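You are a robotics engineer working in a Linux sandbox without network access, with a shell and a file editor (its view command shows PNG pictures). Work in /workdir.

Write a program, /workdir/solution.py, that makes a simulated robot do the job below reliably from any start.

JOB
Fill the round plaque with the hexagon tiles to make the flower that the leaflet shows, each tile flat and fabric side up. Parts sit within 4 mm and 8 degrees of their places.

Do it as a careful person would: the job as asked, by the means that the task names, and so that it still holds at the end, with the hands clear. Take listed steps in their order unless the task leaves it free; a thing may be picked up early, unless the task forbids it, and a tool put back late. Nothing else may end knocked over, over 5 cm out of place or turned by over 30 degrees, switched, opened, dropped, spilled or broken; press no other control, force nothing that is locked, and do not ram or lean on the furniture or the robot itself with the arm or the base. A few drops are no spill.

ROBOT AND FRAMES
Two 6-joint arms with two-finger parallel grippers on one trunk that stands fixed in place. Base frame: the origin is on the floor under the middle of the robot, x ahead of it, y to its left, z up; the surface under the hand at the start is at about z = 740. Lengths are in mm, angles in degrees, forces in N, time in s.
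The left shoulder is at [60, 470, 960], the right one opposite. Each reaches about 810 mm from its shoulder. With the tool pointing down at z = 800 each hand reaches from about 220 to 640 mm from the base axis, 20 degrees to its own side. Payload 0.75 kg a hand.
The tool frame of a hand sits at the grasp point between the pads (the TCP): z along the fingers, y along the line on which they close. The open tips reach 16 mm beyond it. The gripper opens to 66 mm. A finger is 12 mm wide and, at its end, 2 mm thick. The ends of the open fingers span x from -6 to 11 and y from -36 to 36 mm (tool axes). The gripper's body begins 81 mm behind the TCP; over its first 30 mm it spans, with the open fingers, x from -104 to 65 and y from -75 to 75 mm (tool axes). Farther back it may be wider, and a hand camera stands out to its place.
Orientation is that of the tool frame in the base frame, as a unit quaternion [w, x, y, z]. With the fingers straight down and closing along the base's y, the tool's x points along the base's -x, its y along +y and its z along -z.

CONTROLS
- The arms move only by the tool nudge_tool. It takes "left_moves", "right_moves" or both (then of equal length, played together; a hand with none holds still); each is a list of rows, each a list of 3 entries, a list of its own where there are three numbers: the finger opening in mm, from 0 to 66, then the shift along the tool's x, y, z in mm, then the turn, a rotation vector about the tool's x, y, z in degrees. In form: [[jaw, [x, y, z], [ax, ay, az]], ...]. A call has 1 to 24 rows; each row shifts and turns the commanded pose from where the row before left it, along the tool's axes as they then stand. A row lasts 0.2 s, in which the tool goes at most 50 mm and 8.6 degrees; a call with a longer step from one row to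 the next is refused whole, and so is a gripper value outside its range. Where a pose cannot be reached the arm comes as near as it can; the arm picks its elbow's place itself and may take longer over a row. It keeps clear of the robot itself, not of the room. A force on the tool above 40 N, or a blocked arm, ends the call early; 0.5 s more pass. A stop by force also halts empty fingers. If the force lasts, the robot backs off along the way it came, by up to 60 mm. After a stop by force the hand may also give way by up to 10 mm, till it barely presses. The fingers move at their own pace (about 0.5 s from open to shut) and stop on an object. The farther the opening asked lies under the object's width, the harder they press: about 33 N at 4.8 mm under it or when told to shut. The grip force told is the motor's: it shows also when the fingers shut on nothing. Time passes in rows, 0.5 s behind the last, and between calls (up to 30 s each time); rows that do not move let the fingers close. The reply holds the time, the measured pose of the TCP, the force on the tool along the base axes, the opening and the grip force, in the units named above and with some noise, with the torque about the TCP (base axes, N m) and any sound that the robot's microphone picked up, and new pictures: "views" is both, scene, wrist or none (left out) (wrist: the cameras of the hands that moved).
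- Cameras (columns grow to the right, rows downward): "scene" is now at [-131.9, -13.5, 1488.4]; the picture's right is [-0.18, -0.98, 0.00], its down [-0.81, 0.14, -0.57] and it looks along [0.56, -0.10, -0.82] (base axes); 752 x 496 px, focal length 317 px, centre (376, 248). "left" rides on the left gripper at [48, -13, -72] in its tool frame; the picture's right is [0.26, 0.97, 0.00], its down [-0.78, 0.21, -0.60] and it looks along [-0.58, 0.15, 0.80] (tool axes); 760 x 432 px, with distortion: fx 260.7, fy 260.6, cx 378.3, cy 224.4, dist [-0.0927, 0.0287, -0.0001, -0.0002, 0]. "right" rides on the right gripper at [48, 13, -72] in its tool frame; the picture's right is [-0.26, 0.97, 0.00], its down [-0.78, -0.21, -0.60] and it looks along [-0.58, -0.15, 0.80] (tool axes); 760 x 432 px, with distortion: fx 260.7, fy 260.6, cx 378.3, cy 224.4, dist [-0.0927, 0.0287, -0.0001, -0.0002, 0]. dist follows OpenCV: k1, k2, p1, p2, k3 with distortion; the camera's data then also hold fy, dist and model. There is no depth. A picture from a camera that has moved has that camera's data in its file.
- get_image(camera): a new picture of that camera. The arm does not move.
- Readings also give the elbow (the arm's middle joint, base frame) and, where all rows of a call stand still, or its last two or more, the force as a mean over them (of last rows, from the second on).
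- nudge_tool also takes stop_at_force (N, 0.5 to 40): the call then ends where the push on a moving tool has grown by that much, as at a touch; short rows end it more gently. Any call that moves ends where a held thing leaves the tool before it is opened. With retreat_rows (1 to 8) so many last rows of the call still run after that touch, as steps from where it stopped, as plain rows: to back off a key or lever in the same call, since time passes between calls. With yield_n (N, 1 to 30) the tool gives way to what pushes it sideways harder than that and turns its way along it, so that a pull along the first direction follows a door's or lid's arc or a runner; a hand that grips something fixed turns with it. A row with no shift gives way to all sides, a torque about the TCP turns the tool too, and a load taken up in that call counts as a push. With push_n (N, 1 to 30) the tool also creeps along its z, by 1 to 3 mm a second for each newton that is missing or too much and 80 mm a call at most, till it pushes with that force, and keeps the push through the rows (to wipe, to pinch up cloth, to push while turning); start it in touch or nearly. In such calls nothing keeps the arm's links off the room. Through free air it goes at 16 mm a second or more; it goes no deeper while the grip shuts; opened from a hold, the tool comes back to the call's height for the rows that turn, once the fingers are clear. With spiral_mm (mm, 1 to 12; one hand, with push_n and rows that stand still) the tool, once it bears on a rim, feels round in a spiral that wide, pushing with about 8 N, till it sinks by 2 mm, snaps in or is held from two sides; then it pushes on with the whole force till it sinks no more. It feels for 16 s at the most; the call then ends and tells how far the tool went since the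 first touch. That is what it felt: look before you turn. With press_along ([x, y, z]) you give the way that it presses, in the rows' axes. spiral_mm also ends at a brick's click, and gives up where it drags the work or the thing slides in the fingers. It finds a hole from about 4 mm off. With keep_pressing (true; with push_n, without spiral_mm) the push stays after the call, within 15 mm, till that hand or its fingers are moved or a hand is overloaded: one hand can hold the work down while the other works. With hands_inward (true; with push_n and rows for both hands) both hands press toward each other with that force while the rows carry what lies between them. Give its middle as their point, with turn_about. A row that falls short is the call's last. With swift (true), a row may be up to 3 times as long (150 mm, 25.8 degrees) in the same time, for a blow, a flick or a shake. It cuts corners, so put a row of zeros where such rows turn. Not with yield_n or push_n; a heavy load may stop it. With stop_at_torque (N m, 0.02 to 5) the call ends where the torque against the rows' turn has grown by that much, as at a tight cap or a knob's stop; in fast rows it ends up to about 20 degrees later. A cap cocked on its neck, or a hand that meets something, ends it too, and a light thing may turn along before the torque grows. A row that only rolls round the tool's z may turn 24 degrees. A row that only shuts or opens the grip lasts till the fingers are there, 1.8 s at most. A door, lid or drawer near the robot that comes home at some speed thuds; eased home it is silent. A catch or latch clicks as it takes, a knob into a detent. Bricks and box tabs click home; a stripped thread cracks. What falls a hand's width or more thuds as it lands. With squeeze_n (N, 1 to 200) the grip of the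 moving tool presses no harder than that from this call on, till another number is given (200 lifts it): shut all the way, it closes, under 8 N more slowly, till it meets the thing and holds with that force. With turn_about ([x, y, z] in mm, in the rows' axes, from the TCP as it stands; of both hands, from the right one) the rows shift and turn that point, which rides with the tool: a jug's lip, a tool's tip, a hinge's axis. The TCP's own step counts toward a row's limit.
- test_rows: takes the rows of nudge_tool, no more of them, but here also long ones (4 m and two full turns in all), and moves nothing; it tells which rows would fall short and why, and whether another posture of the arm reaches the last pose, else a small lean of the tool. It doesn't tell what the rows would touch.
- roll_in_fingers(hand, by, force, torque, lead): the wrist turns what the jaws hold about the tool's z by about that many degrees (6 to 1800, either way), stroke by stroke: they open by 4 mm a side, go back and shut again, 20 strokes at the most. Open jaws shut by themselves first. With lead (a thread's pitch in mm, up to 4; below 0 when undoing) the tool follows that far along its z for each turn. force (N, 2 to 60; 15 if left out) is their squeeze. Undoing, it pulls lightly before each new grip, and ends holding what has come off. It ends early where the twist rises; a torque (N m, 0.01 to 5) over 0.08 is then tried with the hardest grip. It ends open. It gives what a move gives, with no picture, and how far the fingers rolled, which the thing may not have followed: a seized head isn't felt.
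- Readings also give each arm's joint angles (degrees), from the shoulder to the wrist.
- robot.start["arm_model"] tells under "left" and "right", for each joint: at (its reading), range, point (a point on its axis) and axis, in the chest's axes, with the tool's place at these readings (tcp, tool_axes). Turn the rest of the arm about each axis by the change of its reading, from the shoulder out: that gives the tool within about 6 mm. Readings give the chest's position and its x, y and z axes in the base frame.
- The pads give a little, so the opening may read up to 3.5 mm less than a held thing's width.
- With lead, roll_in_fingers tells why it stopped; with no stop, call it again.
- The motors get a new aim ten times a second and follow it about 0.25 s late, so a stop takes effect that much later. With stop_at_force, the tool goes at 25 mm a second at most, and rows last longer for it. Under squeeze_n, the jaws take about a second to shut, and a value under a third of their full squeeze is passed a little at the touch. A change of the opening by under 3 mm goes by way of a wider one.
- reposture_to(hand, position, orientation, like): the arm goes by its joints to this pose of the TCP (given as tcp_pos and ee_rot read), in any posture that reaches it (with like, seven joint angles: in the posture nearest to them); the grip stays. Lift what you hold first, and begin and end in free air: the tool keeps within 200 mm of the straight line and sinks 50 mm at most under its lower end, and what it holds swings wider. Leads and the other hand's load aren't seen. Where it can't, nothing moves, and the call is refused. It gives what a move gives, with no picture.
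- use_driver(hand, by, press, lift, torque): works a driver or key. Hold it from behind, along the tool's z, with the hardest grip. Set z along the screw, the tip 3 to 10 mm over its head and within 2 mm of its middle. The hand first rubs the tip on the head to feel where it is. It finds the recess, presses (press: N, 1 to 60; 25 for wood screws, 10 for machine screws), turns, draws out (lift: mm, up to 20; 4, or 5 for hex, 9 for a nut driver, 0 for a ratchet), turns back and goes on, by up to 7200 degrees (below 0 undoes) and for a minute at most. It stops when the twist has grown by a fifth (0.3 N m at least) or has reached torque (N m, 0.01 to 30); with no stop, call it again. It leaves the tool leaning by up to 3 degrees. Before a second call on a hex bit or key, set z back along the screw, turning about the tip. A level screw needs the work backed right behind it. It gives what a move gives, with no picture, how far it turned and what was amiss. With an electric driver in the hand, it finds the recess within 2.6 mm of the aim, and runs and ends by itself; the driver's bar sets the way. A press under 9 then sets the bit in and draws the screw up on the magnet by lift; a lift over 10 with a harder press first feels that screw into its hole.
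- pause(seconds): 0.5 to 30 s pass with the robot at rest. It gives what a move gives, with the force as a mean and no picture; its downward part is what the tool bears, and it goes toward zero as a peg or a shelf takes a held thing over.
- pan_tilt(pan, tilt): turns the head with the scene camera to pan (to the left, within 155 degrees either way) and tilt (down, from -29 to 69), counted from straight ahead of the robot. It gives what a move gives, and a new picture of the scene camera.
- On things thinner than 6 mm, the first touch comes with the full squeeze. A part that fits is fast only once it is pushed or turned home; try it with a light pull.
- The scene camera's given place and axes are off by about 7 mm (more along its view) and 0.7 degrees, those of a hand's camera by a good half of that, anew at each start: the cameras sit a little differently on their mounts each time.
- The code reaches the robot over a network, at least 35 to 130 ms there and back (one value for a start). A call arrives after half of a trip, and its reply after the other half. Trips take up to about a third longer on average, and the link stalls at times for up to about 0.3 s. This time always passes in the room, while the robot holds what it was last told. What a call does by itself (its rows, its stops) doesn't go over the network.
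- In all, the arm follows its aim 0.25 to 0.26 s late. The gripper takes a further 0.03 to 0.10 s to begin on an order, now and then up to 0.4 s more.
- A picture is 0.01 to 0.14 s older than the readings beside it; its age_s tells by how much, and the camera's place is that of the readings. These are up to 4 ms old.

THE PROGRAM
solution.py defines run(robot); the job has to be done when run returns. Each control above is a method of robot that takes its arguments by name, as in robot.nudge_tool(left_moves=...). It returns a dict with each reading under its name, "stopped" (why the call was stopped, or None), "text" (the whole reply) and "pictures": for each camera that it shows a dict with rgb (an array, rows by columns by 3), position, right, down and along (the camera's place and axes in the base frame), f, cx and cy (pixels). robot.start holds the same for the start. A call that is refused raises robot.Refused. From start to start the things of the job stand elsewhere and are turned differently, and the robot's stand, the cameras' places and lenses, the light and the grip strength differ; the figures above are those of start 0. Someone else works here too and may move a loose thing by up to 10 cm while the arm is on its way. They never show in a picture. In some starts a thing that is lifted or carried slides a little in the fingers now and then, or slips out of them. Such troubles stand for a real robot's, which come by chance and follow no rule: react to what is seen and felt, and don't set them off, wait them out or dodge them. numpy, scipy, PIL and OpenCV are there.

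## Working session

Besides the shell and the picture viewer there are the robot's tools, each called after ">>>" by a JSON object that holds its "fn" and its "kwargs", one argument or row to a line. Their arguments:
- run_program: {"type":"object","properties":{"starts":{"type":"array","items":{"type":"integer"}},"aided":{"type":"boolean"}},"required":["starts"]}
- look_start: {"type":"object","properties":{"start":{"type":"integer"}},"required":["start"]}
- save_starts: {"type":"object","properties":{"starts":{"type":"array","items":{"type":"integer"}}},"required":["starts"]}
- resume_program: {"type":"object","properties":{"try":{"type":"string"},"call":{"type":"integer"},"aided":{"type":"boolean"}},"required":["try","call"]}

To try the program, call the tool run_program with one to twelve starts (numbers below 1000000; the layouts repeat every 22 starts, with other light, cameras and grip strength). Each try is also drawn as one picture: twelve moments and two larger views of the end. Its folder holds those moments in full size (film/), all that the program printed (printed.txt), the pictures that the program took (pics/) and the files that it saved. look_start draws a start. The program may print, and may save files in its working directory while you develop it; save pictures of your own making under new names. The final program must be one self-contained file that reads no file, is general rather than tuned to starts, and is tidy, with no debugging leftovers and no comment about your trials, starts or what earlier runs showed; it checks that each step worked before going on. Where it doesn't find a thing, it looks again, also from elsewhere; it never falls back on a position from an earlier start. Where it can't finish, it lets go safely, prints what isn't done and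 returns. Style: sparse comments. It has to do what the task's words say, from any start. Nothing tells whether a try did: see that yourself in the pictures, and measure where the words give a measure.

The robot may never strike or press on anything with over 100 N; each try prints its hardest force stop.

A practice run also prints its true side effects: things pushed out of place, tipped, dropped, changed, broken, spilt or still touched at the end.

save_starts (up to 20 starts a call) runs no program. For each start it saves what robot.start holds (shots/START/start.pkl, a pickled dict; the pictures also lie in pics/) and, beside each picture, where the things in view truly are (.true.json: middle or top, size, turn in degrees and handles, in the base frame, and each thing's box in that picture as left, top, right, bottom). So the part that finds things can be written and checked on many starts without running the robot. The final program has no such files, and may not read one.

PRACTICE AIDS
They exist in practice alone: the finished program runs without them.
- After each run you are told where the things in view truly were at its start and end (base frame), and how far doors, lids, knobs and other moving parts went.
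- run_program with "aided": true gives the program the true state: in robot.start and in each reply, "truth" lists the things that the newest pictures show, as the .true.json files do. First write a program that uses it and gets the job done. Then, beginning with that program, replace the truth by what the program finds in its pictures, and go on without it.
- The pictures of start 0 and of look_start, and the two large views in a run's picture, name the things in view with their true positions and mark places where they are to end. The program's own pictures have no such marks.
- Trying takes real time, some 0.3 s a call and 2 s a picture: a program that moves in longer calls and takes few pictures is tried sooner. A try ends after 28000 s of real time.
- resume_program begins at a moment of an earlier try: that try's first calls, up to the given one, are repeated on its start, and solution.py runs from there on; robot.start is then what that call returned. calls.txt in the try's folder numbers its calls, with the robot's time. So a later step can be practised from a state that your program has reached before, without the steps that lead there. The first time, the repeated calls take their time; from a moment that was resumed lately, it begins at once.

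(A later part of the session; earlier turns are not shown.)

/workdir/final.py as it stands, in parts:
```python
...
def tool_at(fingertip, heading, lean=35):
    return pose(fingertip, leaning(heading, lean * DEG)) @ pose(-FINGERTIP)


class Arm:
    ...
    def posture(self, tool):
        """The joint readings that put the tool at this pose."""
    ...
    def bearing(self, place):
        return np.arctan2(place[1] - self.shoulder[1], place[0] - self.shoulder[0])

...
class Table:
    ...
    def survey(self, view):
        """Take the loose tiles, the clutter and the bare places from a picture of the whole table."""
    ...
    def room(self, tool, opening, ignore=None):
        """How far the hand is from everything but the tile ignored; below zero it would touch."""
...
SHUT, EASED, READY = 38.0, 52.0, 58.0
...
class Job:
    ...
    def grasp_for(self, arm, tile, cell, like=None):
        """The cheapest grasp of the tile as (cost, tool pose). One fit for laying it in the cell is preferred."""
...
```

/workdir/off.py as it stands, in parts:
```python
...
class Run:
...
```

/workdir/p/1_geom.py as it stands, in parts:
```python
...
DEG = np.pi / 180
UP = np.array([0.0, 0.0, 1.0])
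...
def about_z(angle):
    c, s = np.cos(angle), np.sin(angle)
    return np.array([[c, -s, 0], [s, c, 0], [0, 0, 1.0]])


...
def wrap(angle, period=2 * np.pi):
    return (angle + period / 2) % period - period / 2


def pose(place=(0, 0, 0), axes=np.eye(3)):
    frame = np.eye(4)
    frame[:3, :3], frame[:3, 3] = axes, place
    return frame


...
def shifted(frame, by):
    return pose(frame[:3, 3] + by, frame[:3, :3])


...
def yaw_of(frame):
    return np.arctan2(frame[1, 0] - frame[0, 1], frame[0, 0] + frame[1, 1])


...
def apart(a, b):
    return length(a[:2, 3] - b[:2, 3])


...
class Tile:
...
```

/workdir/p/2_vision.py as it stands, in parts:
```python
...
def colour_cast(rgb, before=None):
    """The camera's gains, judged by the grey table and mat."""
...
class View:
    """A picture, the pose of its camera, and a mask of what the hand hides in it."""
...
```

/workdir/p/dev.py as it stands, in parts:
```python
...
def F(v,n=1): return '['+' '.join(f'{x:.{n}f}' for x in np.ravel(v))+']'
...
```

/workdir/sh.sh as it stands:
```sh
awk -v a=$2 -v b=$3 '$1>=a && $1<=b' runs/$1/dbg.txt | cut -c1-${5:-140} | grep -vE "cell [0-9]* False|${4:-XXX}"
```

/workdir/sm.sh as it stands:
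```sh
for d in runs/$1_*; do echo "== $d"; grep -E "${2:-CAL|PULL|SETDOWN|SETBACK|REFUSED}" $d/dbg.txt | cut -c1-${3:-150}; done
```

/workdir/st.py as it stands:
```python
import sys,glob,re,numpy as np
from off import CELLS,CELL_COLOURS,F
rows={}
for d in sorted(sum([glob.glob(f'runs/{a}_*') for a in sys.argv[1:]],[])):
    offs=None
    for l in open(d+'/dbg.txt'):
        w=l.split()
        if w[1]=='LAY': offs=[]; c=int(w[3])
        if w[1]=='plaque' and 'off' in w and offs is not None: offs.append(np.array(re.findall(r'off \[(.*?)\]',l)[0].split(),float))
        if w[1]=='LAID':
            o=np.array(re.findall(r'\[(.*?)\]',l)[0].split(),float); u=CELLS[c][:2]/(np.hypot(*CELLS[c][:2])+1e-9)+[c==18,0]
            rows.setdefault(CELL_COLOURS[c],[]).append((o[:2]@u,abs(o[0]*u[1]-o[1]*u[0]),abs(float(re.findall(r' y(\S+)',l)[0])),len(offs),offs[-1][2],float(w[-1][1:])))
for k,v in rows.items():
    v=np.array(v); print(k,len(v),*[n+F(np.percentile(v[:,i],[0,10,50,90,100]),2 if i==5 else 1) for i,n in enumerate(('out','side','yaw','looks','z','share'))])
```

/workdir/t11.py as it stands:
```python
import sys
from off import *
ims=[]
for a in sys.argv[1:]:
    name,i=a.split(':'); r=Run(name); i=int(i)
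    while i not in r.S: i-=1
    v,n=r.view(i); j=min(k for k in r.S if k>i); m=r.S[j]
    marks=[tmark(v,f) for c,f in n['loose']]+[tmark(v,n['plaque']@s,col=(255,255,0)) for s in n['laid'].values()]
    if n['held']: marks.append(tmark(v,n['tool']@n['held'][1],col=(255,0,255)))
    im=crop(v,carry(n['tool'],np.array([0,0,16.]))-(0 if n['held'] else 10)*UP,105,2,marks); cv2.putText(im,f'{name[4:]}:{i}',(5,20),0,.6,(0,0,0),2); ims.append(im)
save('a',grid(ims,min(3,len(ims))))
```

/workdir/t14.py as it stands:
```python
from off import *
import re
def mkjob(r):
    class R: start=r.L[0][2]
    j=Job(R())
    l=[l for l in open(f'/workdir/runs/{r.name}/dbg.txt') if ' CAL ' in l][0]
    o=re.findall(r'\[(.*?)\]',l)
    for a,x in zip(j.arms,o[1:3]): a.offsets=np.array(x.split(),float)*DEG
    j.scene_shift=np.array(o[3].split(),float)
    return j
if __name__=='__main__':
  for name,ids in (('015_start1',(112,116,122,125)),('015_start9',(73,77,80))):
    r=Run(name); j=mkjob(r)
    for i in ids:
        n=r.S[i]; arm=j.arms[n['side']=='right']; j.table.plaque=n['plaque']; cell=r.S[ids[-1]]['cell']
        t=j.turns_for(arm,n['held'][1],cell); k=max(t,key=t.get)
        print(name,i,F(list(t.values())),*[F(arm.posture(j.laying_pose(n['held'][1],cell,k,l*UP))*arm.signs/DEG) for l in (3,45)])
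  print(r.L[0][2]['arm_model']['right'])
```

>>> {"fn": "run_program", "kwargs": {
  "starts": [13,14,15,16,17,18,19]
}}

```text
start 13: the program ran to its end; ended at 915 s after 623 calls; force stops 1, the hardest at 42 N; side effects: none; picture: runs/016_start13/film.png
truly, at the start (base frame, mm): hexagon tile middle [742.0, 286.0, 759.0], turned -128.0 degrees; hexagon tile middle [463.0, -469.0, 760.0], turned -155.0 degrees; hexagon tile middle [369.0, 15.0, 749.0], turned 157.0 degrees; hexagon tile middle [543.0, -372.0, 760.0], turned 42.0 degrees; hexagon tile middle [454.0, -296.0, 760.0], turned -138.0 degrees; hexagon tile middle [364.0, -291.0, 749.0], turned 174.0 degrees; hexagon tile middle [667.0, 396.0, 755.0], turned 164.0 degrees; hexagon tile middle [468.0, 291.0, 760.0], turned 115.0 degrees; hexagon tile middle [359.0, 262.0, 749.0], turned 136.0 degrees; hexagon tile middle [647.0, -307.0, 760.0], turned 139.0 degrees; hexagon tile middle [661.0, -499.0, 755.0], turned 158.0 degrees; hexagon tile middle [653.0, 119.0, 760.0], turned -173.0 degrees; hexagon tile middle [582.0, 359.0, 760.0], turned -55.0 degrees; hexagon tile middle [455.0, 184.0, 760.0], turned 6.0 degrees; hexagon tile middle [361.0, 166.0, 749.0], turned -142.0 degrees; hexagon tile middle [530.0, -232.0, 760.0], turned -166.0 degrees
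truly, at the end (base frame, mm): hexagon tile middle [459.0, -99.0, 776.0], turned -151.0 degrees; hexagon tile middle [536.0, -145.0, 776.0], turned -151.0 degrees; hexagon tile middle [460.0, -8.0, 776.0], turned -151.0 degrees; hexagon tile middle [616.0, -11.0, 776.0], turned 89.0 degrees; hexagon tile middle [539.0, 34.0, 776.0], turned -151.0 degrees; hexagon tile middle [615.0, -101.0, 776.0], turned 149.0 degrees; hexagon tile middle [577.0, 12.0, 776.0], turned 89.0 degrees; hexagon tile middle [460.0, -54.0, 776.0], turned 149.0 degrees; hexagon tile middle [500.0, 13.0, 776.0], turned 149.0 degrees; hexagon tile middle [498.0, -122.0, 776.0], turned -151.0 degrees; hexagon tile middle [616.0, -56.0, 776.0], turned -150.0 degrees; hexagon tile middle [575.0, -123.0, 776.0], turned 89.0 degrees; hexagon tile middle [578.0, -32.0, 776.0], turned -91.0 degrees; hexagon tile middle [536.0, -100.0, 776.0], turned -31.0 degrees; hexagon tile middle [498.0, -31.0, 776.0], turned -91.0 degrees; hexagon tile middle [577.0, -78.0, 776.0], turned 150.0 degrees
Looking again: stopped (right hand): the force on the tool passed its limit at 42 N (the readings are from after the stop).

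start 14: the program ran to its end; ended at 910 s after 590 calls; force stops 0; side effects: none; picture: runs/016_start14/film.png
truly, at the start (base frame, mm): hexagon tile middle [629.0, 217.0, 760.0], turned -159.0 degrees; hexagon tile middle [553.0, -328.0, 760.0], turned -111.0 degrees; hexagon tile middle [538.0, 279.0, 760.0], turned 53.0 degrees; hexagon tile middle [757.0, -331.0, 755.0], turned -136.0 degrees; hexagon tile middle [418.0, -312.0, 760.0], turned -67.0 degrees; hexagon tile middle [364.0, -195.0, 749.0], turned -149.0 degrees; hexagon tile middle [685.0, 121.0, 760.0], turned 83.0 degrees; hexagon tile middle [545.0, 388.0, 757.0], turned -132.0 degrees; hexagon tile middle [625.0, 370.0, 760.0], turned 175.0 degrees; hexagon tile middle [646.0, -419.0, 760.0], turned 106.0 degrees; hexagon tile middle [723.0, -423.0, 760.0], turned -135.0 degrees; hexagon tile middle [467.0, 198.0, 760.0], turned -37.0 degrees; hexagon tile middle [730.0, 316.0, 760.0], turned 67.0 degrees; hexagon tile middle [446.0, 386.0, 758.0], turned 27.0 degrees; hexagon tile middle [362.0, 157.0, 749.0], turned 42.0 degrees; hexagon tile middle [452.0, -436.0, 760.0], turned 160.0 degrees
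truly, at the end (base frame, mm): hexagon tile middle [446.0, -19.0, 776.0], turned -150.0 degrees; hexagon tile middle [602.0, -108.0, 776.0], turned -90.0 degrees; hexagon tile middle [446.0, -109.0, 776.0], turned 90.0 degrees; hexagon tile middle [524.0, 27.0, 776.0], turned -90.0 degrees; hexagon tile middle [524.0, -154.0, 776.0], turned -90.0 degrees; hexagon tile middle [602.0, -18.0, 776.0], turned -150.0 degrees; hexagon tile middle [563.0, -131.0, 776.0], turned -30.0 degrees; hexagon tile middle [446.0, -63.0, 776.0], turned 150.0 degrees; hexagon tile middle [484.0, 3.0, 776.0], turned 150.0 degrees; hexagon tile middle [485.0, -131.0, 776.0], turned -150.0 degrees; hexagon tile middle [602.0, -64.0, 776.0], turned -90.0 degrees; hexagon tile middle [562.0, 4.0, 776.0], turned -30.0 degrees; hexagon tile middle [524.0, -108.0, 776.0], turned -30.0 degrees; hexagon tile middle [564.0, -41.0, 776.0], turned 30.0 degrees; hexagon tile middle [484.0, -41.0, 776.0], turned 90.0 degrees; hexagon tile middle [563.0, -87.0, 776.0], turned -150.0 degrees
Looking again: the tile cannot be laid as it sits in the fingers.

start 15: the program ran to its end; ended at 756 s after 535 calls; force stops 0; side effects: none; picture: runs/016_start15/film.png
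truly, at the start (base frame, mm): hexagon tile middle [657.0, 223.0, 760.0], turned 64.0 degrees; hexagon tile middle [682.0, -191.0, 760.0], turned 53.0 degrees; hexagon tile middle [570.0, 282.0, 760.0], turned 162.0 degrees; hexagon tile middle [727.0, -320.0, 760.0], turned 20.0 degrees; hexagon tile middle [386.0, -258.0, 754.0], turned 55.0 degrees; hexagon tile middle [351.0, -180.0, 749.0], turned -20.0 degrees; hexagon tile middle [488.0, 254.0, 760.0], turned 33.0 degrees; hexagon tile middle [361.0, 398.0, 749.0], turned -29.0 degrees; hexagon tile middle [577.0, 170.0, 760.0], turned -173.0 degrees; hexagon tile middle [517.0, -172.0, 760.0], turned -118.0 degrees; hexagon tile middle [643.0, -272.0, 760.0], turned -74.0 degrees; hexagon tile middle [360.0, 167.0, 749.0], turned -57.0 degrees; hexagon tile middle [350.0, 239.0, 749.0], turned -175.0 degrees; hexagon tile middle [534.0, 448.0, 755.0], turned -149.0 degrees; hexagon tile middle [707.0, 375.0, 760.0], turned 54.0 degrees; hexagon tile middle [636.0, -388.0, 760.0], turned -26.0 degrees
truly, at the end (base frame, mm): hexagon tile middle [612.0, 48.0, 776.0], turned 29.0 degrees; hexagon tile middle [457.0, -40.0, 776.0], turned 89.0 degrees; hexagon tile middle [535.0, 94.0, 776.0], turned 150.0 degrees; hexagon tile middle [534.0, -86.0, 776.0], turned 29.0 degrees; hexagon tile middle [612.0, -42.0, 776.0], turned 29.0 degrees; hexagon tile middle [457.0, 50.0, 776.0], turned -31.0 degrees; hexagon tile middle [575.0, 71.0, 776.0], turned 29.0 degrees; hexagon tile middle [495.0, -63.0, 776.0], turned -30.0 degrees; hexagon tile middle [613.0, 3.0, 776.0], turned -151.0 degrees; hexagon tile middle [496.0, 71.0, 776.0], turned -151.0 degrees; hexagon tile middle [573.0, -64.0, 776.0],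 turned -91.0 degrees; hexagon tile middle [457.0, 5.0, 776.0], turned -30.0 degrees; hexagon tile middle [575.0, 26.0, 776.0], turned -151.0 degrees; hexagon tile middle [496.0, 27.0, 776.0], turned -152.0 degrees; hexagon tile middle [533.0, -42.0, 776.0], turned 30.0 degrees; hexagon tile middle [536.0, 49.0, 776.0], turned -31.0 degrees

start 16: the program ran to its end; ended at 911 s after 601 calls; force stops 0; side effects: none; picture: runs/016_start16/film.png
truly, at the start (base frame, mm): hexagon tile middle [583.0, 250.0, 760.0], turned -54.0 degrees; hexagon tile middle [628.0, -286.0, 760.0], turned -72.0 degrees; hexagon tile middle [591.0, 347.0, 755.0], turned 8.0 degrees; hexagon tile middle [641.0, -482.0, 760.0], turned 161.0 degrees; hexagon tile middle [386.0, -388.0, 755.0], turned 139.0 degrees; hexagon tile middle [499.0, -418.0, 760.0], turned -5.0 degrees; hexagon tile middle [734.0, 243.0, 760.0], turned 90.0 degrees; hexagon tile middle [371.0, 26.0, 749.0], turned 3.0 degrees; hexagon tile middle [358.0, 119.0, 749.0], turned 106.0 degrees; hexagon tile middle [356.0, -82.0, 749.0], turned 83.0 degrees; hexagon tile middle [380.0, -286.0, 749.0], turned 81.0 degrees; hexagon tile middle [448.0, 116.0, 760.0], turned -20.0 degrees; hexagon tile middle [536.0, 112.0, 760.0], turned 95.0 degrees; hexagon tile middle [378.0, 318.0, 749.0], turned 146.0 degrees; hexagon tile middle [429.0, 198.0, 760.0], turned -124.0 degrees; hexagon tile middle [768.0, -404.0, 749.0], turned 96.0 degrees
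truly, at the end (base frame, mm): hexagon tile middle [465.0, -53.0, 776.0], turned -30.0 degrees; hexagon tile middle [620.0, -144.0, 776.0], turned -90.0 degrees; hexagon tile middle [542.0, -9.0, 776.0], turned -30.0 degrees; hexagon tile middle [542.0, -189.0, 776.0], turned -150.0 degrees; hexagon tile middle [621.0, -54.0, 776.0], turned 150.0 degrees; hexagon tile middle [464.0, -143.0, 776.0], turned 30.0 degrees; hexagon tile middle [464.0, -99.0, 776.0], turned 90.0 degrees; hexagon tile middle [581.0, -167.0, 776.0], turned -30.0 degrees; hexagon tile middle [581.0, -31.0, 776.0], turned 150.0 degrees; hexagon tile middle [503.0, -166.0, 776.0], turned 90.0 degrees; hexagon tile middle [620.0, -99.0, 776.0], turned 90.0 degrees; hexagon tile middle [504.0, -31.0, 776.0], turned 30.0 degrees; hexagon tile middle [541.0, -144.0, 776.0], turned 30.0 degrees; hexagon tile middle [503.0, -75.0, 776.0], turned 90.0 degrees; hexagon tile middle [582.0, -75.0, 776.0], turned -150.0 degrees; hexagon tile middle [581.0, -122.0, 776.0], turned 151.0 degrees
Looking again: the tile cannot be laid as it sits in the fingers.

start 17: the program ran to its end; ended at 790 s after 543 calls; force stops 0; side effects: none; picture: runs/016_start17/film.png
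truly, at the start (base frame, mm): hexagon tile middle [439.0, 455.0, 749.0], turned 73.0 degrees; hexagon tile middle [610.0, -189.0, 760.0], turned -41.0 degrees; hexagon tile middle [719.0, 317.0, 760.0], turned 161.0 degrees; hexagon tile middle [758.0, -271.0, 755.0], turned 72.0 degrees; hexagon tile middle [581.0, -280.0, 760.0], turned -7.0 degrees; hexagon tile middle [352.0, -245.0, 749.0], turned -43.0 degrees; hexagon tile middle [699.0, 186.0, 760.0], turned -49.0 degrees; hexagon tile middle [520.0, 448.0, 755.0], turned -159.0 degrees; hexagon tile middle [640.0, 308.0, 760.0], turned 34.0 degrees; hexagon tile middle [433.0, -268.0, 760.0], turned 149.0 degrees; hexagon tile middle [715.0, -396.0, 760.0], turned -133.0 degrees; hexagon tile middle [501.0, 355.0, 760.0], turned -171.0 degrees; hexagon tile middle [436.0, 390.0, 760.0], turned 91.0 degrees; hexagon tile middle [374.0, 363.0, 749.0], turned 2.0 degrees; hexagon tile middle [372.0, 247.0, 749.0], turned -77.0 degrees; hexagon tile middle [424.0, -363.0, 760.0], turned 62.0 degrees
truly, at the end (base frame, mm): hexagon tile middle [449.0, -56.0, 776.0], turned 30.0 degrees; hexagon tile middle [526.0, -101.0, 776.0], turned -30.0 degrees; hexagon tile middle [604.0, 34.0, 776.0], turned 150.0 degrees; hexagon tile middle [604.0, -57.0, 776.0], turned 151.0 degrees; hexagon tile middle [527.0, 79.0, 776.0], turned -30.0 degrees; hexagon tile middle [449.0, 34.0, 776.0], turned -90.0 degrees; hexagon tile middle [487.0, -79.0, 776.0], turned -90.0 degrees; hexagon tile middle [449.0, -12.0, 776.0], turned 150.0 degrees; hexagon tile middle [566.0, 56.0, 776.0], turned 30.0 degrees; hexagon tile middle [566.0, -79.0, 776.0], turned 150.0 degrees; hexagon tile middle [605.0, -11.0, 776.0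], turned -89.0 degrees; hexagon tile middle [488.0, 56.0, 776.0], turned 150.0 degrees; hexagon tile middle [528.0, -57.0, 776.0], turned 88.0 degrees; hexagon tile middle [486.0, 11.0, 776.0], turned -30.0 degrees; hexagon tile middle [565.0, 12.0, 776.0], turned -91.0 degrees; hexagon tile middle [567.0, -34.0, 776.0], turned 91.0 degrees

start 18: the program ran to its end; ended at 780 s after 535 calls; force stops 0; side effects: none; picture: runs/016_start18/film.png
truly, at the start (base frame, mm): hexagon tile middle [705.0, 230.0, 760.0], turned -74.0 degrees; hexagon tile middle [661.0, -132.0, 760.0], turned -128.0 degrees; hexagon tile middle [490.0, 510.0, 749.0], turned 82.0 degrees; hexagon tile middle [716.0, -333.0, 760.0], turned -155.0 degrees; hexagon tile middle [425.0, -245.0, 760.0], turned 80.0 degrees; hexagon tile middle [531.0, -308.0, 760.0], turned -52.0 degrees; hexagon tile middle [605.0, 500.0, 755.0], turned 145.0 degrees; hexagon tile middle [425.0, 437.0, 760.0], turned -25.0 degrees; hexagon tile middle [724.0, 314.0, 760.0], turned 70.0 degrees; hexagon tile middle [371.0, 100.0, 749.0], turned -25.0 degrees; hexagon tile middle [436.0, -327.0, 760.0], turned -129.0 degrees; hexagon tile middle [362.0, 354.0, 749.0], turned -170.0 degrees; hexagon tile middle [581.0, 315.0, 760.0], turned 13.0 degrees; hexagon tile middle [587.0, 245.0, 760.0], turned -75.0 degrees; hexagon tile middle [503.0, 299.0, 760.0], turned -131.0 degrees; hexagon tile middle [638.0, -377.0, 760.0], turned 145.0 degrees
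truly, at the end (base frame, mm): hexagon tile middle [532.0, 148.0, 776.0], turned -90.0 degrees; hexagon tile middle [610.0, 103.0, 776.0], turned -30.0 degrees; hexagon tile middle [610.0, 13.0, 776.0], turned 29.0 degrees; hexagon tile middle [455.0, 13.0, 776.0], turned -150.0 degrees; hexagon tile middle [454.0, 102.0, 776.0], turned 90.0 degrees; hexagon tile middle [532.0, -33.0, 776.0], turned -30.0 degrees; hexagon tile middle [494.0, -10.0, 776.0], turned 90.0 degrees; hexagon tile middle [493.0, 125.0, 776.0], turned -90.0 degrees; hexagon tile middle [610.0, 57.0, 776.0], turned 30.0 degrees; hexagon tile middle [571.0, 125.0, 776.0], turned -30.0 degrees; hexagon tile middle [455.0, 57.0, 776.0], turned -150.0 degrees; hexagon tile middle [571.0, -10.0, 776.0], turned -151.0 degrees; hexagon tile middle [572.0, 80.0, 776.0], turned 30.0 degrees; hexagon tile middle [532.0, 12.0, 776.0], turned -90.0 degrees; hexagon tile middle [494.0, 79.0, 776.0], turned -150.0 degrees; hexagon tile middle [494.0, 35.0, 776.0], turned 150.0 degrees
Looking again: the tile cannot be laid as it sits in the fingers.

start 19: the program ran to its end; ended at 965 s after 638 calls; force stops 0; side effects: none; picture: runs/016_start19/film.png
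truly, at the start (base frame, mm): hexagon tile middle [695.0, 317.0, 760.0], turned 64.0 degrees; hexagon tile middle [746.0, -318.0, 757.0], turned 69.0 degrees; hexagon tile middle [522.0, 115.0, 760.0], turned 95.0 degrees; hexagon tile middle [751.0, -414.0, 756.0], turned -125.0 degrees; hexagon tile middle [372.0, -112.0, 749.0], turned -98.0 degrees; hexagon tile middle [437.0, -425.0, 760.0], turned -128.0 degrees; hexagon tile middle [561.0, 205.0, 760.0], turned 173.0 degrees; hexagon tile middle [656.0, 228.0, 760.0], turned -146.0 degrees; hexagon tile middle [466.0, 387.0, 758.0], turned 180.0 degrees; hexagon tile middle [605.0, -430.0, 760.0], turned 149.0 degrees; hexagon tile middle [670.0, -243.0, 760.0], turned 86.0 degrees; hexagon tile middle [396.0, 374.0, 757.0], turned 157.0 degrees; hexagon tile middle [614.0, 373.0, 760.0], turned -46.0 degrees; hexagon tile middle [356.0, 45.0, 749.0], turned -97.0 degrees; hexagon tile middle [439.0, 262.0, 760.0], turned -133.0 degrees; hexagon tile middle [373.0, -225.0, 749.0], turned -162.0 degrees
truly, at the end (base frame, mm): hexagon tile middle [531.0, 30.0, 776.0], turned 30.0 degrees; hexagon tile middle [610.0, -14.0, 776.0], turned 90.0 degrees; hexagon tile middle [454.0, -105.0, 776.0], turned 90.0 degrees; hexagon tile middle [532.0, -150.0, 776.0], turned -90.0 degrees; hexagon tile middle [610.0, -104.0, 776.0], turned -150.0 degrees; hexagon tile middle [454.0, -15.0, 776.0], turned -90.0 degrees; hexagon tile middle [492.0, 8.0, 776.0], turned -150.0 degrees; hexagon tile middle [609.0, -59.0, 776.0], turned 150.0 degrees; hexagon tile middle [570.0, 8.0, 776.0], turned 151.0 degrees; hexagon tile middle [493.0, -128.0, 776.0], turned -149.0 degrees; hexagon tile middle [571.0, -127.0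, 776.0], turned 90.0 degrees; hexagon tile middle [454.0, -60.0, 776.0], turned 150.0 degrees; hexagon tile middle [492.0, -36.0, 776.0], turned -30.0 degrees; hexagon tile middle [531.0, -106.0, 776.0], turned -150.0 degrees; hexagon tile middle [572.0, -36.0, 776.0], turned -150.0 degrees; hexagon tile middle [571.0, -83.0, 776.0], turned 150.0 degrees
Looking again: the right arm cannot reach.
Looking again: the plaque is not where it was.
Looking again: the plaque is not where it was.
Looking again: the red tile is not where it was.
```

```bash
cd /workdir && sh sm.sh 016 "SETBACK|REFUSED" 130; python st.py 016; for s in 13 14 16 18; do i=$(grep SETBACK runs/016_start$s/dbg.txt | head -1 | cut -d' ' -f1); echo "--- $s"; sh sh.sh 016_start$s $((i-7)) $i "cell|locate" 150; done
```

```text
== runs/016_start13
484 SETBACK step stopped (right hand): the force on the tool passed its limit at 42 N (the readings are from after the stop) 42 0.
== runs/016_start14
446 SETBACK lay the tile cannot be laid as it sits in the fingers 136 0.86
== runs/016_start15
== runs/016_start16
41 SETBACK lay the tile cannot be laid as it sits in the fingers 55 0.90
== runs/016_start17
== runs/016_start18
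78 SETBACK lay the tile cannot be laid as it sits in the fingers 96 0.90
== runs/016_start19
57 SETBACK move the right arm cannot reach 18 0.49
80 SETBACK find_plaque the plaque is not where it was 19 0.79
108 SETBACK find_plaque the plaque is not where it was 21 0.89
444 SETBACK follow the red tile is not where it was 0 0.00
green 42 out[-1.5 -0.6 0.0 0.2 0.5] side[0.0 0.0 0.3 0.8 1.1] yaw[0.0 0.0 0.2 0.5 0.8] looks[3.0 3.0 3.0 3.0 7.0] z[-0.2 0.3 2.7 4.3 6.0] share[0.75 0.77 0.82 0.88 0.91]
blue 42 out[-1.7 -0.6 -0.1 0.2 0.5] side[0.0 0.0 0.3 0.9 1.0] yaw[0.0 0.1 0.2 0.5 0.8] looks[3.0 3.0 3.0 3.0 5.0] z[-0.5 1.0 2.6 7.1 11.5] share[0.79 0.83 0.87 0.91 0.94]
red 21 out[-4.7 -2.3 0.4 0.9 1.1] side[0.0 0.0 0.3 0.9 2.7] yaw[0.0 0.0 0.2 1.7 4.9] looks[3.0 3.0 3.0 3.0 5.0] z[4.4 6.7 8.9 11.4 11.9] share[0.63 0.64 0.73 0.79 0.84]
pink 21 out[-3.1 -2.3 -0.2 1.1 1.2] side[0.1 0.1 0.5 1.2 1.6] yaw[0.0 0.1 0.5 0.9 2.1] looks[3.0 3.0 3.0 3.0 5.0] z[5.4 7.6 9.1 10.8 13.2] share[0.66 0.70 0.77 0.87 0.94]
yellow 7 out[-1.5 -1.4 -0.8 0.7 1.1] side[0.0 0.1 0.4 1.3 1.5] yaw[0.0 0.1 0.2 0.7 0.9] looks[3.0 3.0 3.0 3.0 3.0] z[7.1 7.8 8.5 11.4 11.9] share[0.79 0.81 0.86 0.92 0.93]
--- 13
477      r move 701.6 [370.9 -86.0 752.6] err [1.7 0.1 6.3] F [-13.6, -15.8, 17.6] 56.3
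478   follow [372.8 -76.7 749.4] y20.8 t0.9 h42 s0.80
479      r step 703.2 [371.3 -85.6 750.4] err [1.0 0.2 8.1] F [-14.9, -17.1, 21.6] 56.3
480      r step 703.9 [371.3 -85.6 750.4] err [1.0 0.3 8.4] F [-16.6, -19.6, 23.5] 56.2
481      r step 704.7 [371.3 -85.6 750.4] err [1.1 0.4 8.2] F [-16.3, -19.1, 24.1] 56.0
482      r step 705.5 [371.3 -85.6 750.4] err [1.3 0.4 8.2] F [-18.4, -22.7, 25.4] 55.6
483      r step 706.2 [371.3 -85.6 750.4] err [1.4 0.7 8.2] F [-19.0, -22.7, 25.0] 55.7
484 SETBACK step stopped (right hand): the force on the tool passed its limit at 42 N (the readings are from after the stop) 42 0.80
484 LET_GO
--- 14
439      l move 671.3 [720.0 321.2 761.5] err [0.6 -0.6 1.2] F [-3.2, 0.2, 3.7] 57.9
440   follow [731.5 316.3 757.7] y-23.4 t1.0 h34 s0.65
441      l step 673.0 [720.5 321.1 758.9] err [-0.4 -0.3 -0.3] F [-6.2, 0.4, 2.1] 57.9
443      l move 675.8 [720.8 321.4 813.4] err [-1.6 1.0 -1.2] F [6.8, 0.1, -4.1] 42.7
444   held [11.4 -0.1 -2.0 0.4 10.7 -0.1] h37 s0.88 42.7
444 LAY left 14 red
445      l move 681.6 [518.1 -97.9 815.9] err [-1.3 0.2 -0.8] F [-7.4, 7.9, 1.0] 42.7
446   held [10.7 -0.1 -3.3 -0.1 12.7 0.0] h36 s0.87 42.7
446   plaque [524.0 -62.7 775.3] y-0.2 t0.2 h136 s0.86 off [-1.6 0.2 37.7] y-0.1 t2.3
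446 SETBACK lay the tile cannot be laid as it sits in the fingers 136 0.86
446 LET_GO
--- 16
34      r move 64.4 [466.8 -139.0 815.4] err [-4.3 0.3 -3.0] F [-2.0, -1.1, 0.8] 42.8
35   held [0.0 -0.2 0.8 -1.6 -9.2 0.7] h26 s0.80 42.8
35   plaque [545.0 -94.0 775.2] y0.3 t0.0 h66 s0.93 off [-4.5 0.8 37.1] y-0.1 t0.3
36      r move 67.1 [469.2 -138.2 787.3] err [1.3 0.3 1.1] F [-4.6, -1.9, 2.2] 42.8
37   held [0.0 -0.2 0.9 -2.2 -9.5 0.7] h26 s0.82 42.8
37   plaque [544.9 -93.9 775.4] y0.3 t0.3 h62 s0.92 off [3.9 1.5 13.1] y0.1 t0.7
38      r step 68.7 [468.9 -138.0 785.6] err [-0.8 -0.5 -0.7] F [0.5, 0.1, 1.0] 42.8
39      r step 69.5 [468.9 -138.0 785.6] err [-0.6 -0.1 -0.7] F [-2.8, -2.3, 1.2] 42.8
40      r move 71.0 [468.9 -138.0 778.1] err [0.2 0.0 -0.4] F [0.6, -0.1, 1.9] 42.8
41   held [0.0 -0.2 0.9 -2.4 -9.7 0.7] h27 s0.84 42.8
41   plaque [544.9 -94.0 775.8] y0.2 t0.4 h55 s0.90 off [2.3 1.5 2.2] y-0.0 t0.3
41 SETBACK lay the tile cannot be laid as it sits in the fingers 55 0.90
41 LET_GO
--- 18
71   held [-0.6 0.1 -0.8 0.1 5.2 -0.3] h30 s0.93 42.5
71 LAY right 4 green
72      r move 122.2 [534.7 -27.2 817.5] err [-1.1 1.6 -1.2] F [-5.9, -4.4, 0.6] 42.5
73   held [-0.6 -0.0 -0.7 0.4 4.7 -0.2] h27 s0.86 42.5
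73   plaque [533.9 61.3 775.6] y0.2 t0.1 h130 s0.92 off [-0.6 2.8 39.2] y0.4 t0.1
74      r move 124.8 [534.4 -25.8 789.1] err [-0.1 0.7 0.1] F [-2.6, -2.9, 1.5] 42.5
75   held [-0.5 0.1 -0.8 0.3 4.7 -0.2] h28 s0.89 42.5
75   plaque [533.8 61.1 775.6] y0.3 t0.1 h107 s0.89 off [-0.2 3.5 12.0] y0.3 t0.4
76      r step 126.3 [534.5 -26.0 787.7] err [-0.2 -0.1 -0.5] F [-5.3, -4.0, 1.5] 42.5
77      r move 127.7 [534.5 -26.0 780.2] err [0.3 -0.8 -0.7] F [1.0, 0.2, 1.5] 42.5
78   held [-0.8 -0.0 1.1 1.2 13.4 -0.3] h26 s0.80 42.5
78   plaque [533.9 61.2 775.5] y0.2 t0.2 h96 s0.90 off [0.1 1.1 4.1] y-0.2 t8.9
78 SETBACK lay the tile cannot be laid as it sits in the fingers 96 0.90
78 LET_GO
```

```bash
cd /workdir && sh sh.sh 016_start13 470 477 "cell" 150; sh sh.sh 016_start19 50 58 "cell" 150;  sh sh.sh 016_start19 78 80 "cell" 150; sh sh.sh 016_start19 106 108 "cell" 150; sh sh.sh 016_start19 440 444 "cell" 150; python t11.py 016_start13:478 016_start18:78 016_start19:56 016_start19:80 016_start19:108 016_start19:444
```

```text
471      r move 693.2 [531.1 -109.1 822.5] err [0.3 -1.3 -0.7] F [0.4, 0.3, -4.1] 51.5
472   plaque [532.1 -62.8 775.1] y-0.8 t0.2 h202 s0.80
472 LAID 14 [-0.7 -0.5 0.0] y0.5 t0.0 h32 s0.66
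472 PICK right pink [360.0 -78.0 762.0] y0.0 t0.0 17
473      r move 696.2 [320.5 -129.6 825.0] err [-0.3 -0.3 0.7] F [4.6, 2.9, -2.9] 65.6
474    locate pink [372.8 -76.3 748.1] y20.3 t0.1 h41 s0.79
475      r move 698.8 [371.3 -85.2 784.1] err [0.5 -0.7 0.4] F [-2.4, -2.8, 2.3] 65.6
476    LOC2 pink [372.4 -77.1 749.6] y20.9 t0.4 h44 s0.81
476   follow [372.4 -77.1 749.6] y20.9 t0.4 h44 s0.81
477      r move 701.6 [370.9 -86.0 752.6] err [1.7 0.1 6.3] F [-13.6, -15.8, 17.6] 56.3
50      r move 88.9 [454.7 -29.4 780.5] err [0.5 0.8 0.8] F [-1.9, -2.1, 2.2] 42.8
51   held [7.8 0.2 -1.8 1.6 4.5 0.3] h28 s0.69 42.8
51   plaque [534.8 -66.8 776.2] y0.2 t0.6 h35 s0.65 off [2.4 0.4 3.3] y-0.7 t3.8
52      r move 91.0 [451.6 -28.2 781.6] err [0.6 0.7 0.5] F [0.3, 0.1, -3.5] 42.8
54      r move 93.5 [451.5 -26.5 817.6] err [1.6 0.7 0.9] F [1.8, 2.4, -2.4] 51.7
55   plaque [534.1 -66.0 775.6] y-0.2 t0.1 h88 s0.73
55 LAID 2 [-0.1 -0.0 -0.0] y0.4 t0.0 h43 s0.85
55 PICK right green [369.0 -117.0 762.0] y0.0 t0.0 5
56      r move 96.7 [326.2 -165.9 825.0] err [1.7 0.6 -1.4] F [4.0, 2.2, -2.9] 65.7
57    locate green [374.3 -117.8 748.8] y-8.8 t0.1 h42 s0.83
57    locate pink [373.9 -231.2 748.3] y-12.1 t8.5 h31 s0.83
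57 SETBACK move the right arm cannot reach 18 0.49
57 LET_GO
78   held [-0.4 0.1 -0.7 -0.2 5.5 0.0] h29 s0.86 42.4
78 LAY right 0 green
79      r move 140.6 [612.1 -20.8 816.6] err [0.6 1.1 -1.4] F [-9.3, -6.3, 1.4] 42.4
80   held [-0.2 0.2 -0.6 -0.3 5.8 0.0] h31 s0.91 42.4
80 SETBACK find_plaque the plaque is not where it was 19 0.79
80 LET_GO
106   held [1.0 0.1 -0.2 -0.6 4.9 -0.1] h32 s0.89 42.4
106 LAY right 0 green
107      r move 191.9 [611.4 -22.0 815.9] err [-0.7 0.7 0.7] F [-8.5, -5.9, 1.3] 42.4
108   held [1.0 0.1 -0.2 -0.6 4.7 -0.1] h32 s0.88 42.4
108 SETBACK find_plaque the plaque is not where it was 21 0.89
108 LET_GO
440      r move 672.5 [431.0 -636.8 976.6] err [-1.2 -1.4 0.8] F [4.2, -3.0, -0.5] 51.3
441      l move 675.8 [555.9 380.4 825.0] err [-0.5 0.2 0.5] F [1.0, -0.3, 2.4] 65.9
442    locate red [620.7 367.6 758.5] y-16.9 t0.1 h44 s0.84
443      l move 678.5 [620.7 367.6 794.5] err [-4.2 -0.0 -3.8] F [-2.0, 0.7, 3.2] 65.9
444    LOC2 red [620.6 368.4 758.7] y-16.3 t0.0 h0 s0.41
444 SETBACK follow the red tile is not where it was 0 0.00
444 LET_GO
```

View /workdir/tmp/a.png

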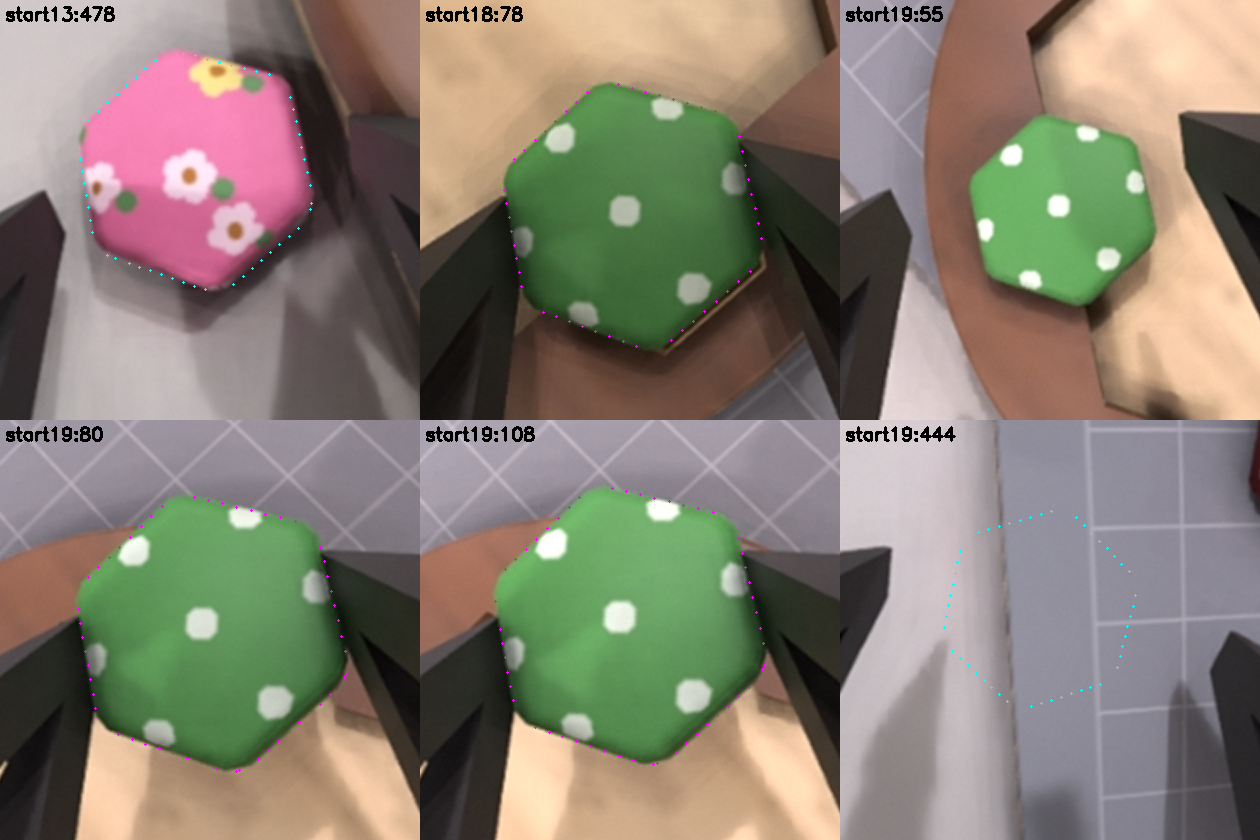

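```bash
cd /workdir && grep -E "CAL |PULL|SURVEY" runs/016_start13/dbg.txt runs/016_start19/dbg.txt | cut -c1-330 | head -8; sh sh.sh 016_start13 492 512 "cell|move|step" 150; cat > t15.py <<'E'
from t14 import *
def tbl(r,j,i):
    k=max(x for x in range(i) if r.L[x][0]=='pan_tilt'); p=r.L[k][2]['pictures']['scene']; p=dict(p,rgb=img(p))
    v=View(p,pose(p['position']+j.scene_shift,np.c_[p['right'],p['down'],p['along']]),colour_cast(p['rgb']))
    n=r.S[i]; j.table.plaque=n['plaque']; j.table.survey(v); j.table.plaque=n['plaque']; j.table.laid=dict(n['laid']); j.table.loose=[Tile(c,f) for c,f in n['loose']]
if __name__=='__main__':
  for name,i,T,cell in (('016_start13',476,pose((372.4,-77.1,749.6),about_z(20.9*DEG)),17),('016_start19',57,pose((374.3,-117.8,748.8),about_z(-8.8*DEG)),5)):
    r=Run(name); j=mkjob(r); tbl(r,j,i)
    t=min(j.table.loose,key=lambda t:apart(t.frame,T)); t.frame=T
    for arm in j.arms:
        c,tool=j.grasp_for(arm,t,cell)
        print(name,arm.side,c,tool is not None and (F(arm.posture(tool)*arm.signs/DEG),F(arm.posture(shifted(tool,70*UP))*arm.signs/DEG),j.table.room(tool,READY,t)))
        for turn in range(0,360,30):
            h=yaw_of(T)+turn*DEG; aside=wrap(h-arm.bearing(T[:3,3]))*arm.inward/DEG
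            if -70<aside<130:
                print('  ',turn%60,round(aside),*[f'| {lean}: {j.table.room(tl,READY,t):.0f} '+F((arm.posture(tl)*arm.signs/DEG)[3:],0) for lean in (15,28,35) for tl in [tool_at(T[:3,3]+UP,h,lean)]])
E
python t15.py
```

```text
runs/016_start13/dbg.txt:22 SURVEY 19 g[543 -378] g[450 -300] g[354 -294] g[357 9] y[756 -306] b[657 -498] g[462 -474] r[450 180] b[648 -312] p[528 -234] r[348 159] b[657 393] r[576 357] g[738 285] p[360 -78] p[573 132] b[456 285] b[651 114] b[345 252]
runs/016_start13/dbg.txt:22 CAL [540.7 -56.3 775.0] y-0.8 t0.0 [-1.6 -0.3 0.5 2.3 -2.4 -1.3] [-0.5 -0.2 0.4 -0.7 1.5 0.0] [-17.3 -11.3 0.0]
runs/016_start13/dbg.txt:22 PULL (3, 12)
runs/016_start13/dbg.txt:489 SURVEY 4 y[756 -306] p[525 -234] p[573 132] p[360 -78]
runs/016_start19/dbg.txt:23 SURVEY 19 g[699 318] g[762 -423] g[444 -438] g[525 114] g[759 -327] y[594 -246] g[369 -117] p[453 -243] r[438 261] p[369 -228] r[615 375] b[618 -447] r[351 42] b[561 204] b[657 231] p[357 267] b[684 -255] b[462 387] b[387 372]
runs/016_start19/dbg.txt:23 CAL [545.5 -55.9 775.0] y-0.4 t0.0 [0.6 0.2 -0.3 -2.5 -1.3 -3.5] [0.6 0.1 0.2 -3.4 -0.2 -0.8] [-6.5 7.1 0.0]
runs/016_start19/dbg.txt:23 PULL (3, 16)
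runs/016_start19/dbg.txt:62 SURVEY 18 g[702 321] g[762 -423] g[525 114] g[759 -327] y[594 -246] g[369 -117] p[453 -243] r[438 261] p[369 -228] r[615 375] b[618 -447] r[351 42] b[561 204] b[657 231] p[357 267] b[684 -255] b[465 387] b[390 375]
492   plaque [534.8 -61.1 775.1] y-1.7 t0.1 h239 s0.85
492    locate pink [376.2 -75.6 753.7] y22.5 t0.1 h26 s0.66
495   plaque [534.6 -61.0 774.8] y-1.9 t0.0 h257 s0.82
495 INSPECT done [15, 16, 17, 18] [-9.0 -6.6 0.0]
495 PICK right pink [376.2 -75.6 753.7] y22.5 t0.1 15
497    locate pink [372.4 -76.3 747.7] y19.7 t0.1 h39 s0.74
499    LOC2 pink [372.4 -77.0 749.5] y20.5 t0.2 h41 s0.76
499   follow [372.4 -77.0 749.5] y20.5 t0.2 h41 s0.76
501   follow [372.6 -76.9 749.5] y20.5 t0.8 h45 s0.86
510   held [8.0 -0.1 -2.1 0.6 7.4 0.0] h34 s0.86 43.0
510 LAY right 15 pink
512   held [8.2 -0.0 -2.4 1.8 7.5 0.7] h29 s0.70 43.0
512   plaque [534.7 -61.1 774.9] y-2.0 t0.1 h149 s0.88 off [-3.3 1.9 36.4] y1.0 t1.3
016_start13 left 48.16887117580903 ('[56.2 49.4 80.9 38.4 14.7 134.5]', '[56.2 41.1 81.3 24.7 21.7 148.7]', np.float64(-2.634508358764279))
   30 129 | 15: 7 [13 102 47] | 28: 1 [23 110 46] | 35: -6 [28 115 47]
   0 99 | 15: 6 [17 96 75] | 28: 1 [29 99 72] | 35: -6 [35 101 71]
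   30 69 | 15: -2 [17 88 104] | 28: -6 [30 79 95] | 35: -8 [38 76 90]
   0 39 | 15: -8 [13 67 133] | 28: -9 [29 50 118] | 35: -9 [42 44 105]
   30 9 | 15: -5 [5 59 168] | 28: -4 [12 34 161] | 35: -3 [21 22 152]
   0 -21 | 15: 1 [-5 61 -155] | 28: 5 [-17 39 -143] | 35: 6 [-32 29 -128]
   30 -51 | 15: 18 [-11 74 -123] | 28: 19 [-26 59 -109] | 35: 20 [-37 55 -99]
016_start13 right 19.316712077228107 ('[40.5 35.8 113.3 97.9 24.7 49.2]', '[40.5 24.9 113.9 77.1 25.3 72.4]', np.float64(-0.7407503149776886))
   0 -31 | 15: 17 [-13 35 -135] | 28: 18 [-44 23 -104] | 35: 19 [-70 21 -77]
   30 -1 | 15: 0 [0 30 -179] | 28: 5 [-1 9 -177] | 35: 5 [-164 0 -14]
   0 29 | 15: -5 [14 35 137] | 28: -4 [45 22 105] | 35: -3 [72 20 77]
   30 59 | 15: -8 [20 45 102] | 28: -9 [40 42 81] | 35: -9 [52 43 69]
   0 89 | 15: -2 [18 57 75] | 28: -6 [31 63 63] | 35: -8 [38 67 59]
   30 119 | 15: 7 [14 69 50] | 28: 1 [22 82 46] | 35: -6 [27 90 45]
   30 -61 | 15: 18 [-18 45 -101] | 28: 19 [-39 43 -80] | 35: 20 [-50 44 -69]
016_start19 left 25.887664894884917 ('[60.9 56.5 63.2 8.6 27.4 159.5]', '[60.9 49.2 63.1 6.3 34.7 162.1]', np.float64(0.5536365344452179))
   0 -53 | 15: 18 [-15 83 -126] | 28: 20 [-28 76 -119] | 35: 21 [-36 67 -111]
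   0 127 | 15: 5 [9 101 47] | 28: -0 [18 109 46] | 35: -4 [24 113 46]
   30 97 | 15: 17 [12 94 75] | 28: 9 [25 97 72] | 35: 4 [31 99 71]
   0 67 | 15: 5 [12 86 104] | 28: -0 [25 83 99] | 35: -7 [32 82 95]
   30 37 | 15: -3 [7 80 136] | 28: -6 [20 57 124] | 35: -7 [31 48 113]
   0 7 | 15: 1 [-0 76 169] | 28: -0 [4 41 165] | 35: 1 [9 27 160]
   30 -23 | 15: 3 [-9 78 -158] | 28: 6 [-20 47 -147] | 35: 9 [-31 36 -136]
016_start19 right 5.305146157377338 ('[46.6 30.2 120.3 161.8 6.4 19.0]', '[46.6 18.8 120.2 25.3 6.3 155.8]', np.float64(17.90512443846609))
   0 -57 | 15: 18 [-17 42 -101] | 28: 20 [-40 39 -77] | 35: 21 [-52 41 -64]
   30 -27 | 15: 31 [-11 32 -137] | 28: 28 [-49 20 -98] | 35: 26 [-81 20 -64]
   0 3 | 15: 13 [5 28 176] | 28: 17 [19 7 162] | 35: 18 [162 6 19]
   30 33 | 15: 2 [20 33 131] | 28: 4 [55 23 94] | 35: 6 [81 24 67]
   0 63 | 15: -2 [24 44 97] | 28: -1 [45 43 75] | 35: -4 [55 46 64]
   30 93 | 15: -3 [21 56 70] | 28: -6 [34 63 59] | 35: -7 [40 67 54]
   0 123 | 15: 5 [16 66 46] | 28: -0 [24 80 41] | 35: -4 [28 88 40]
```

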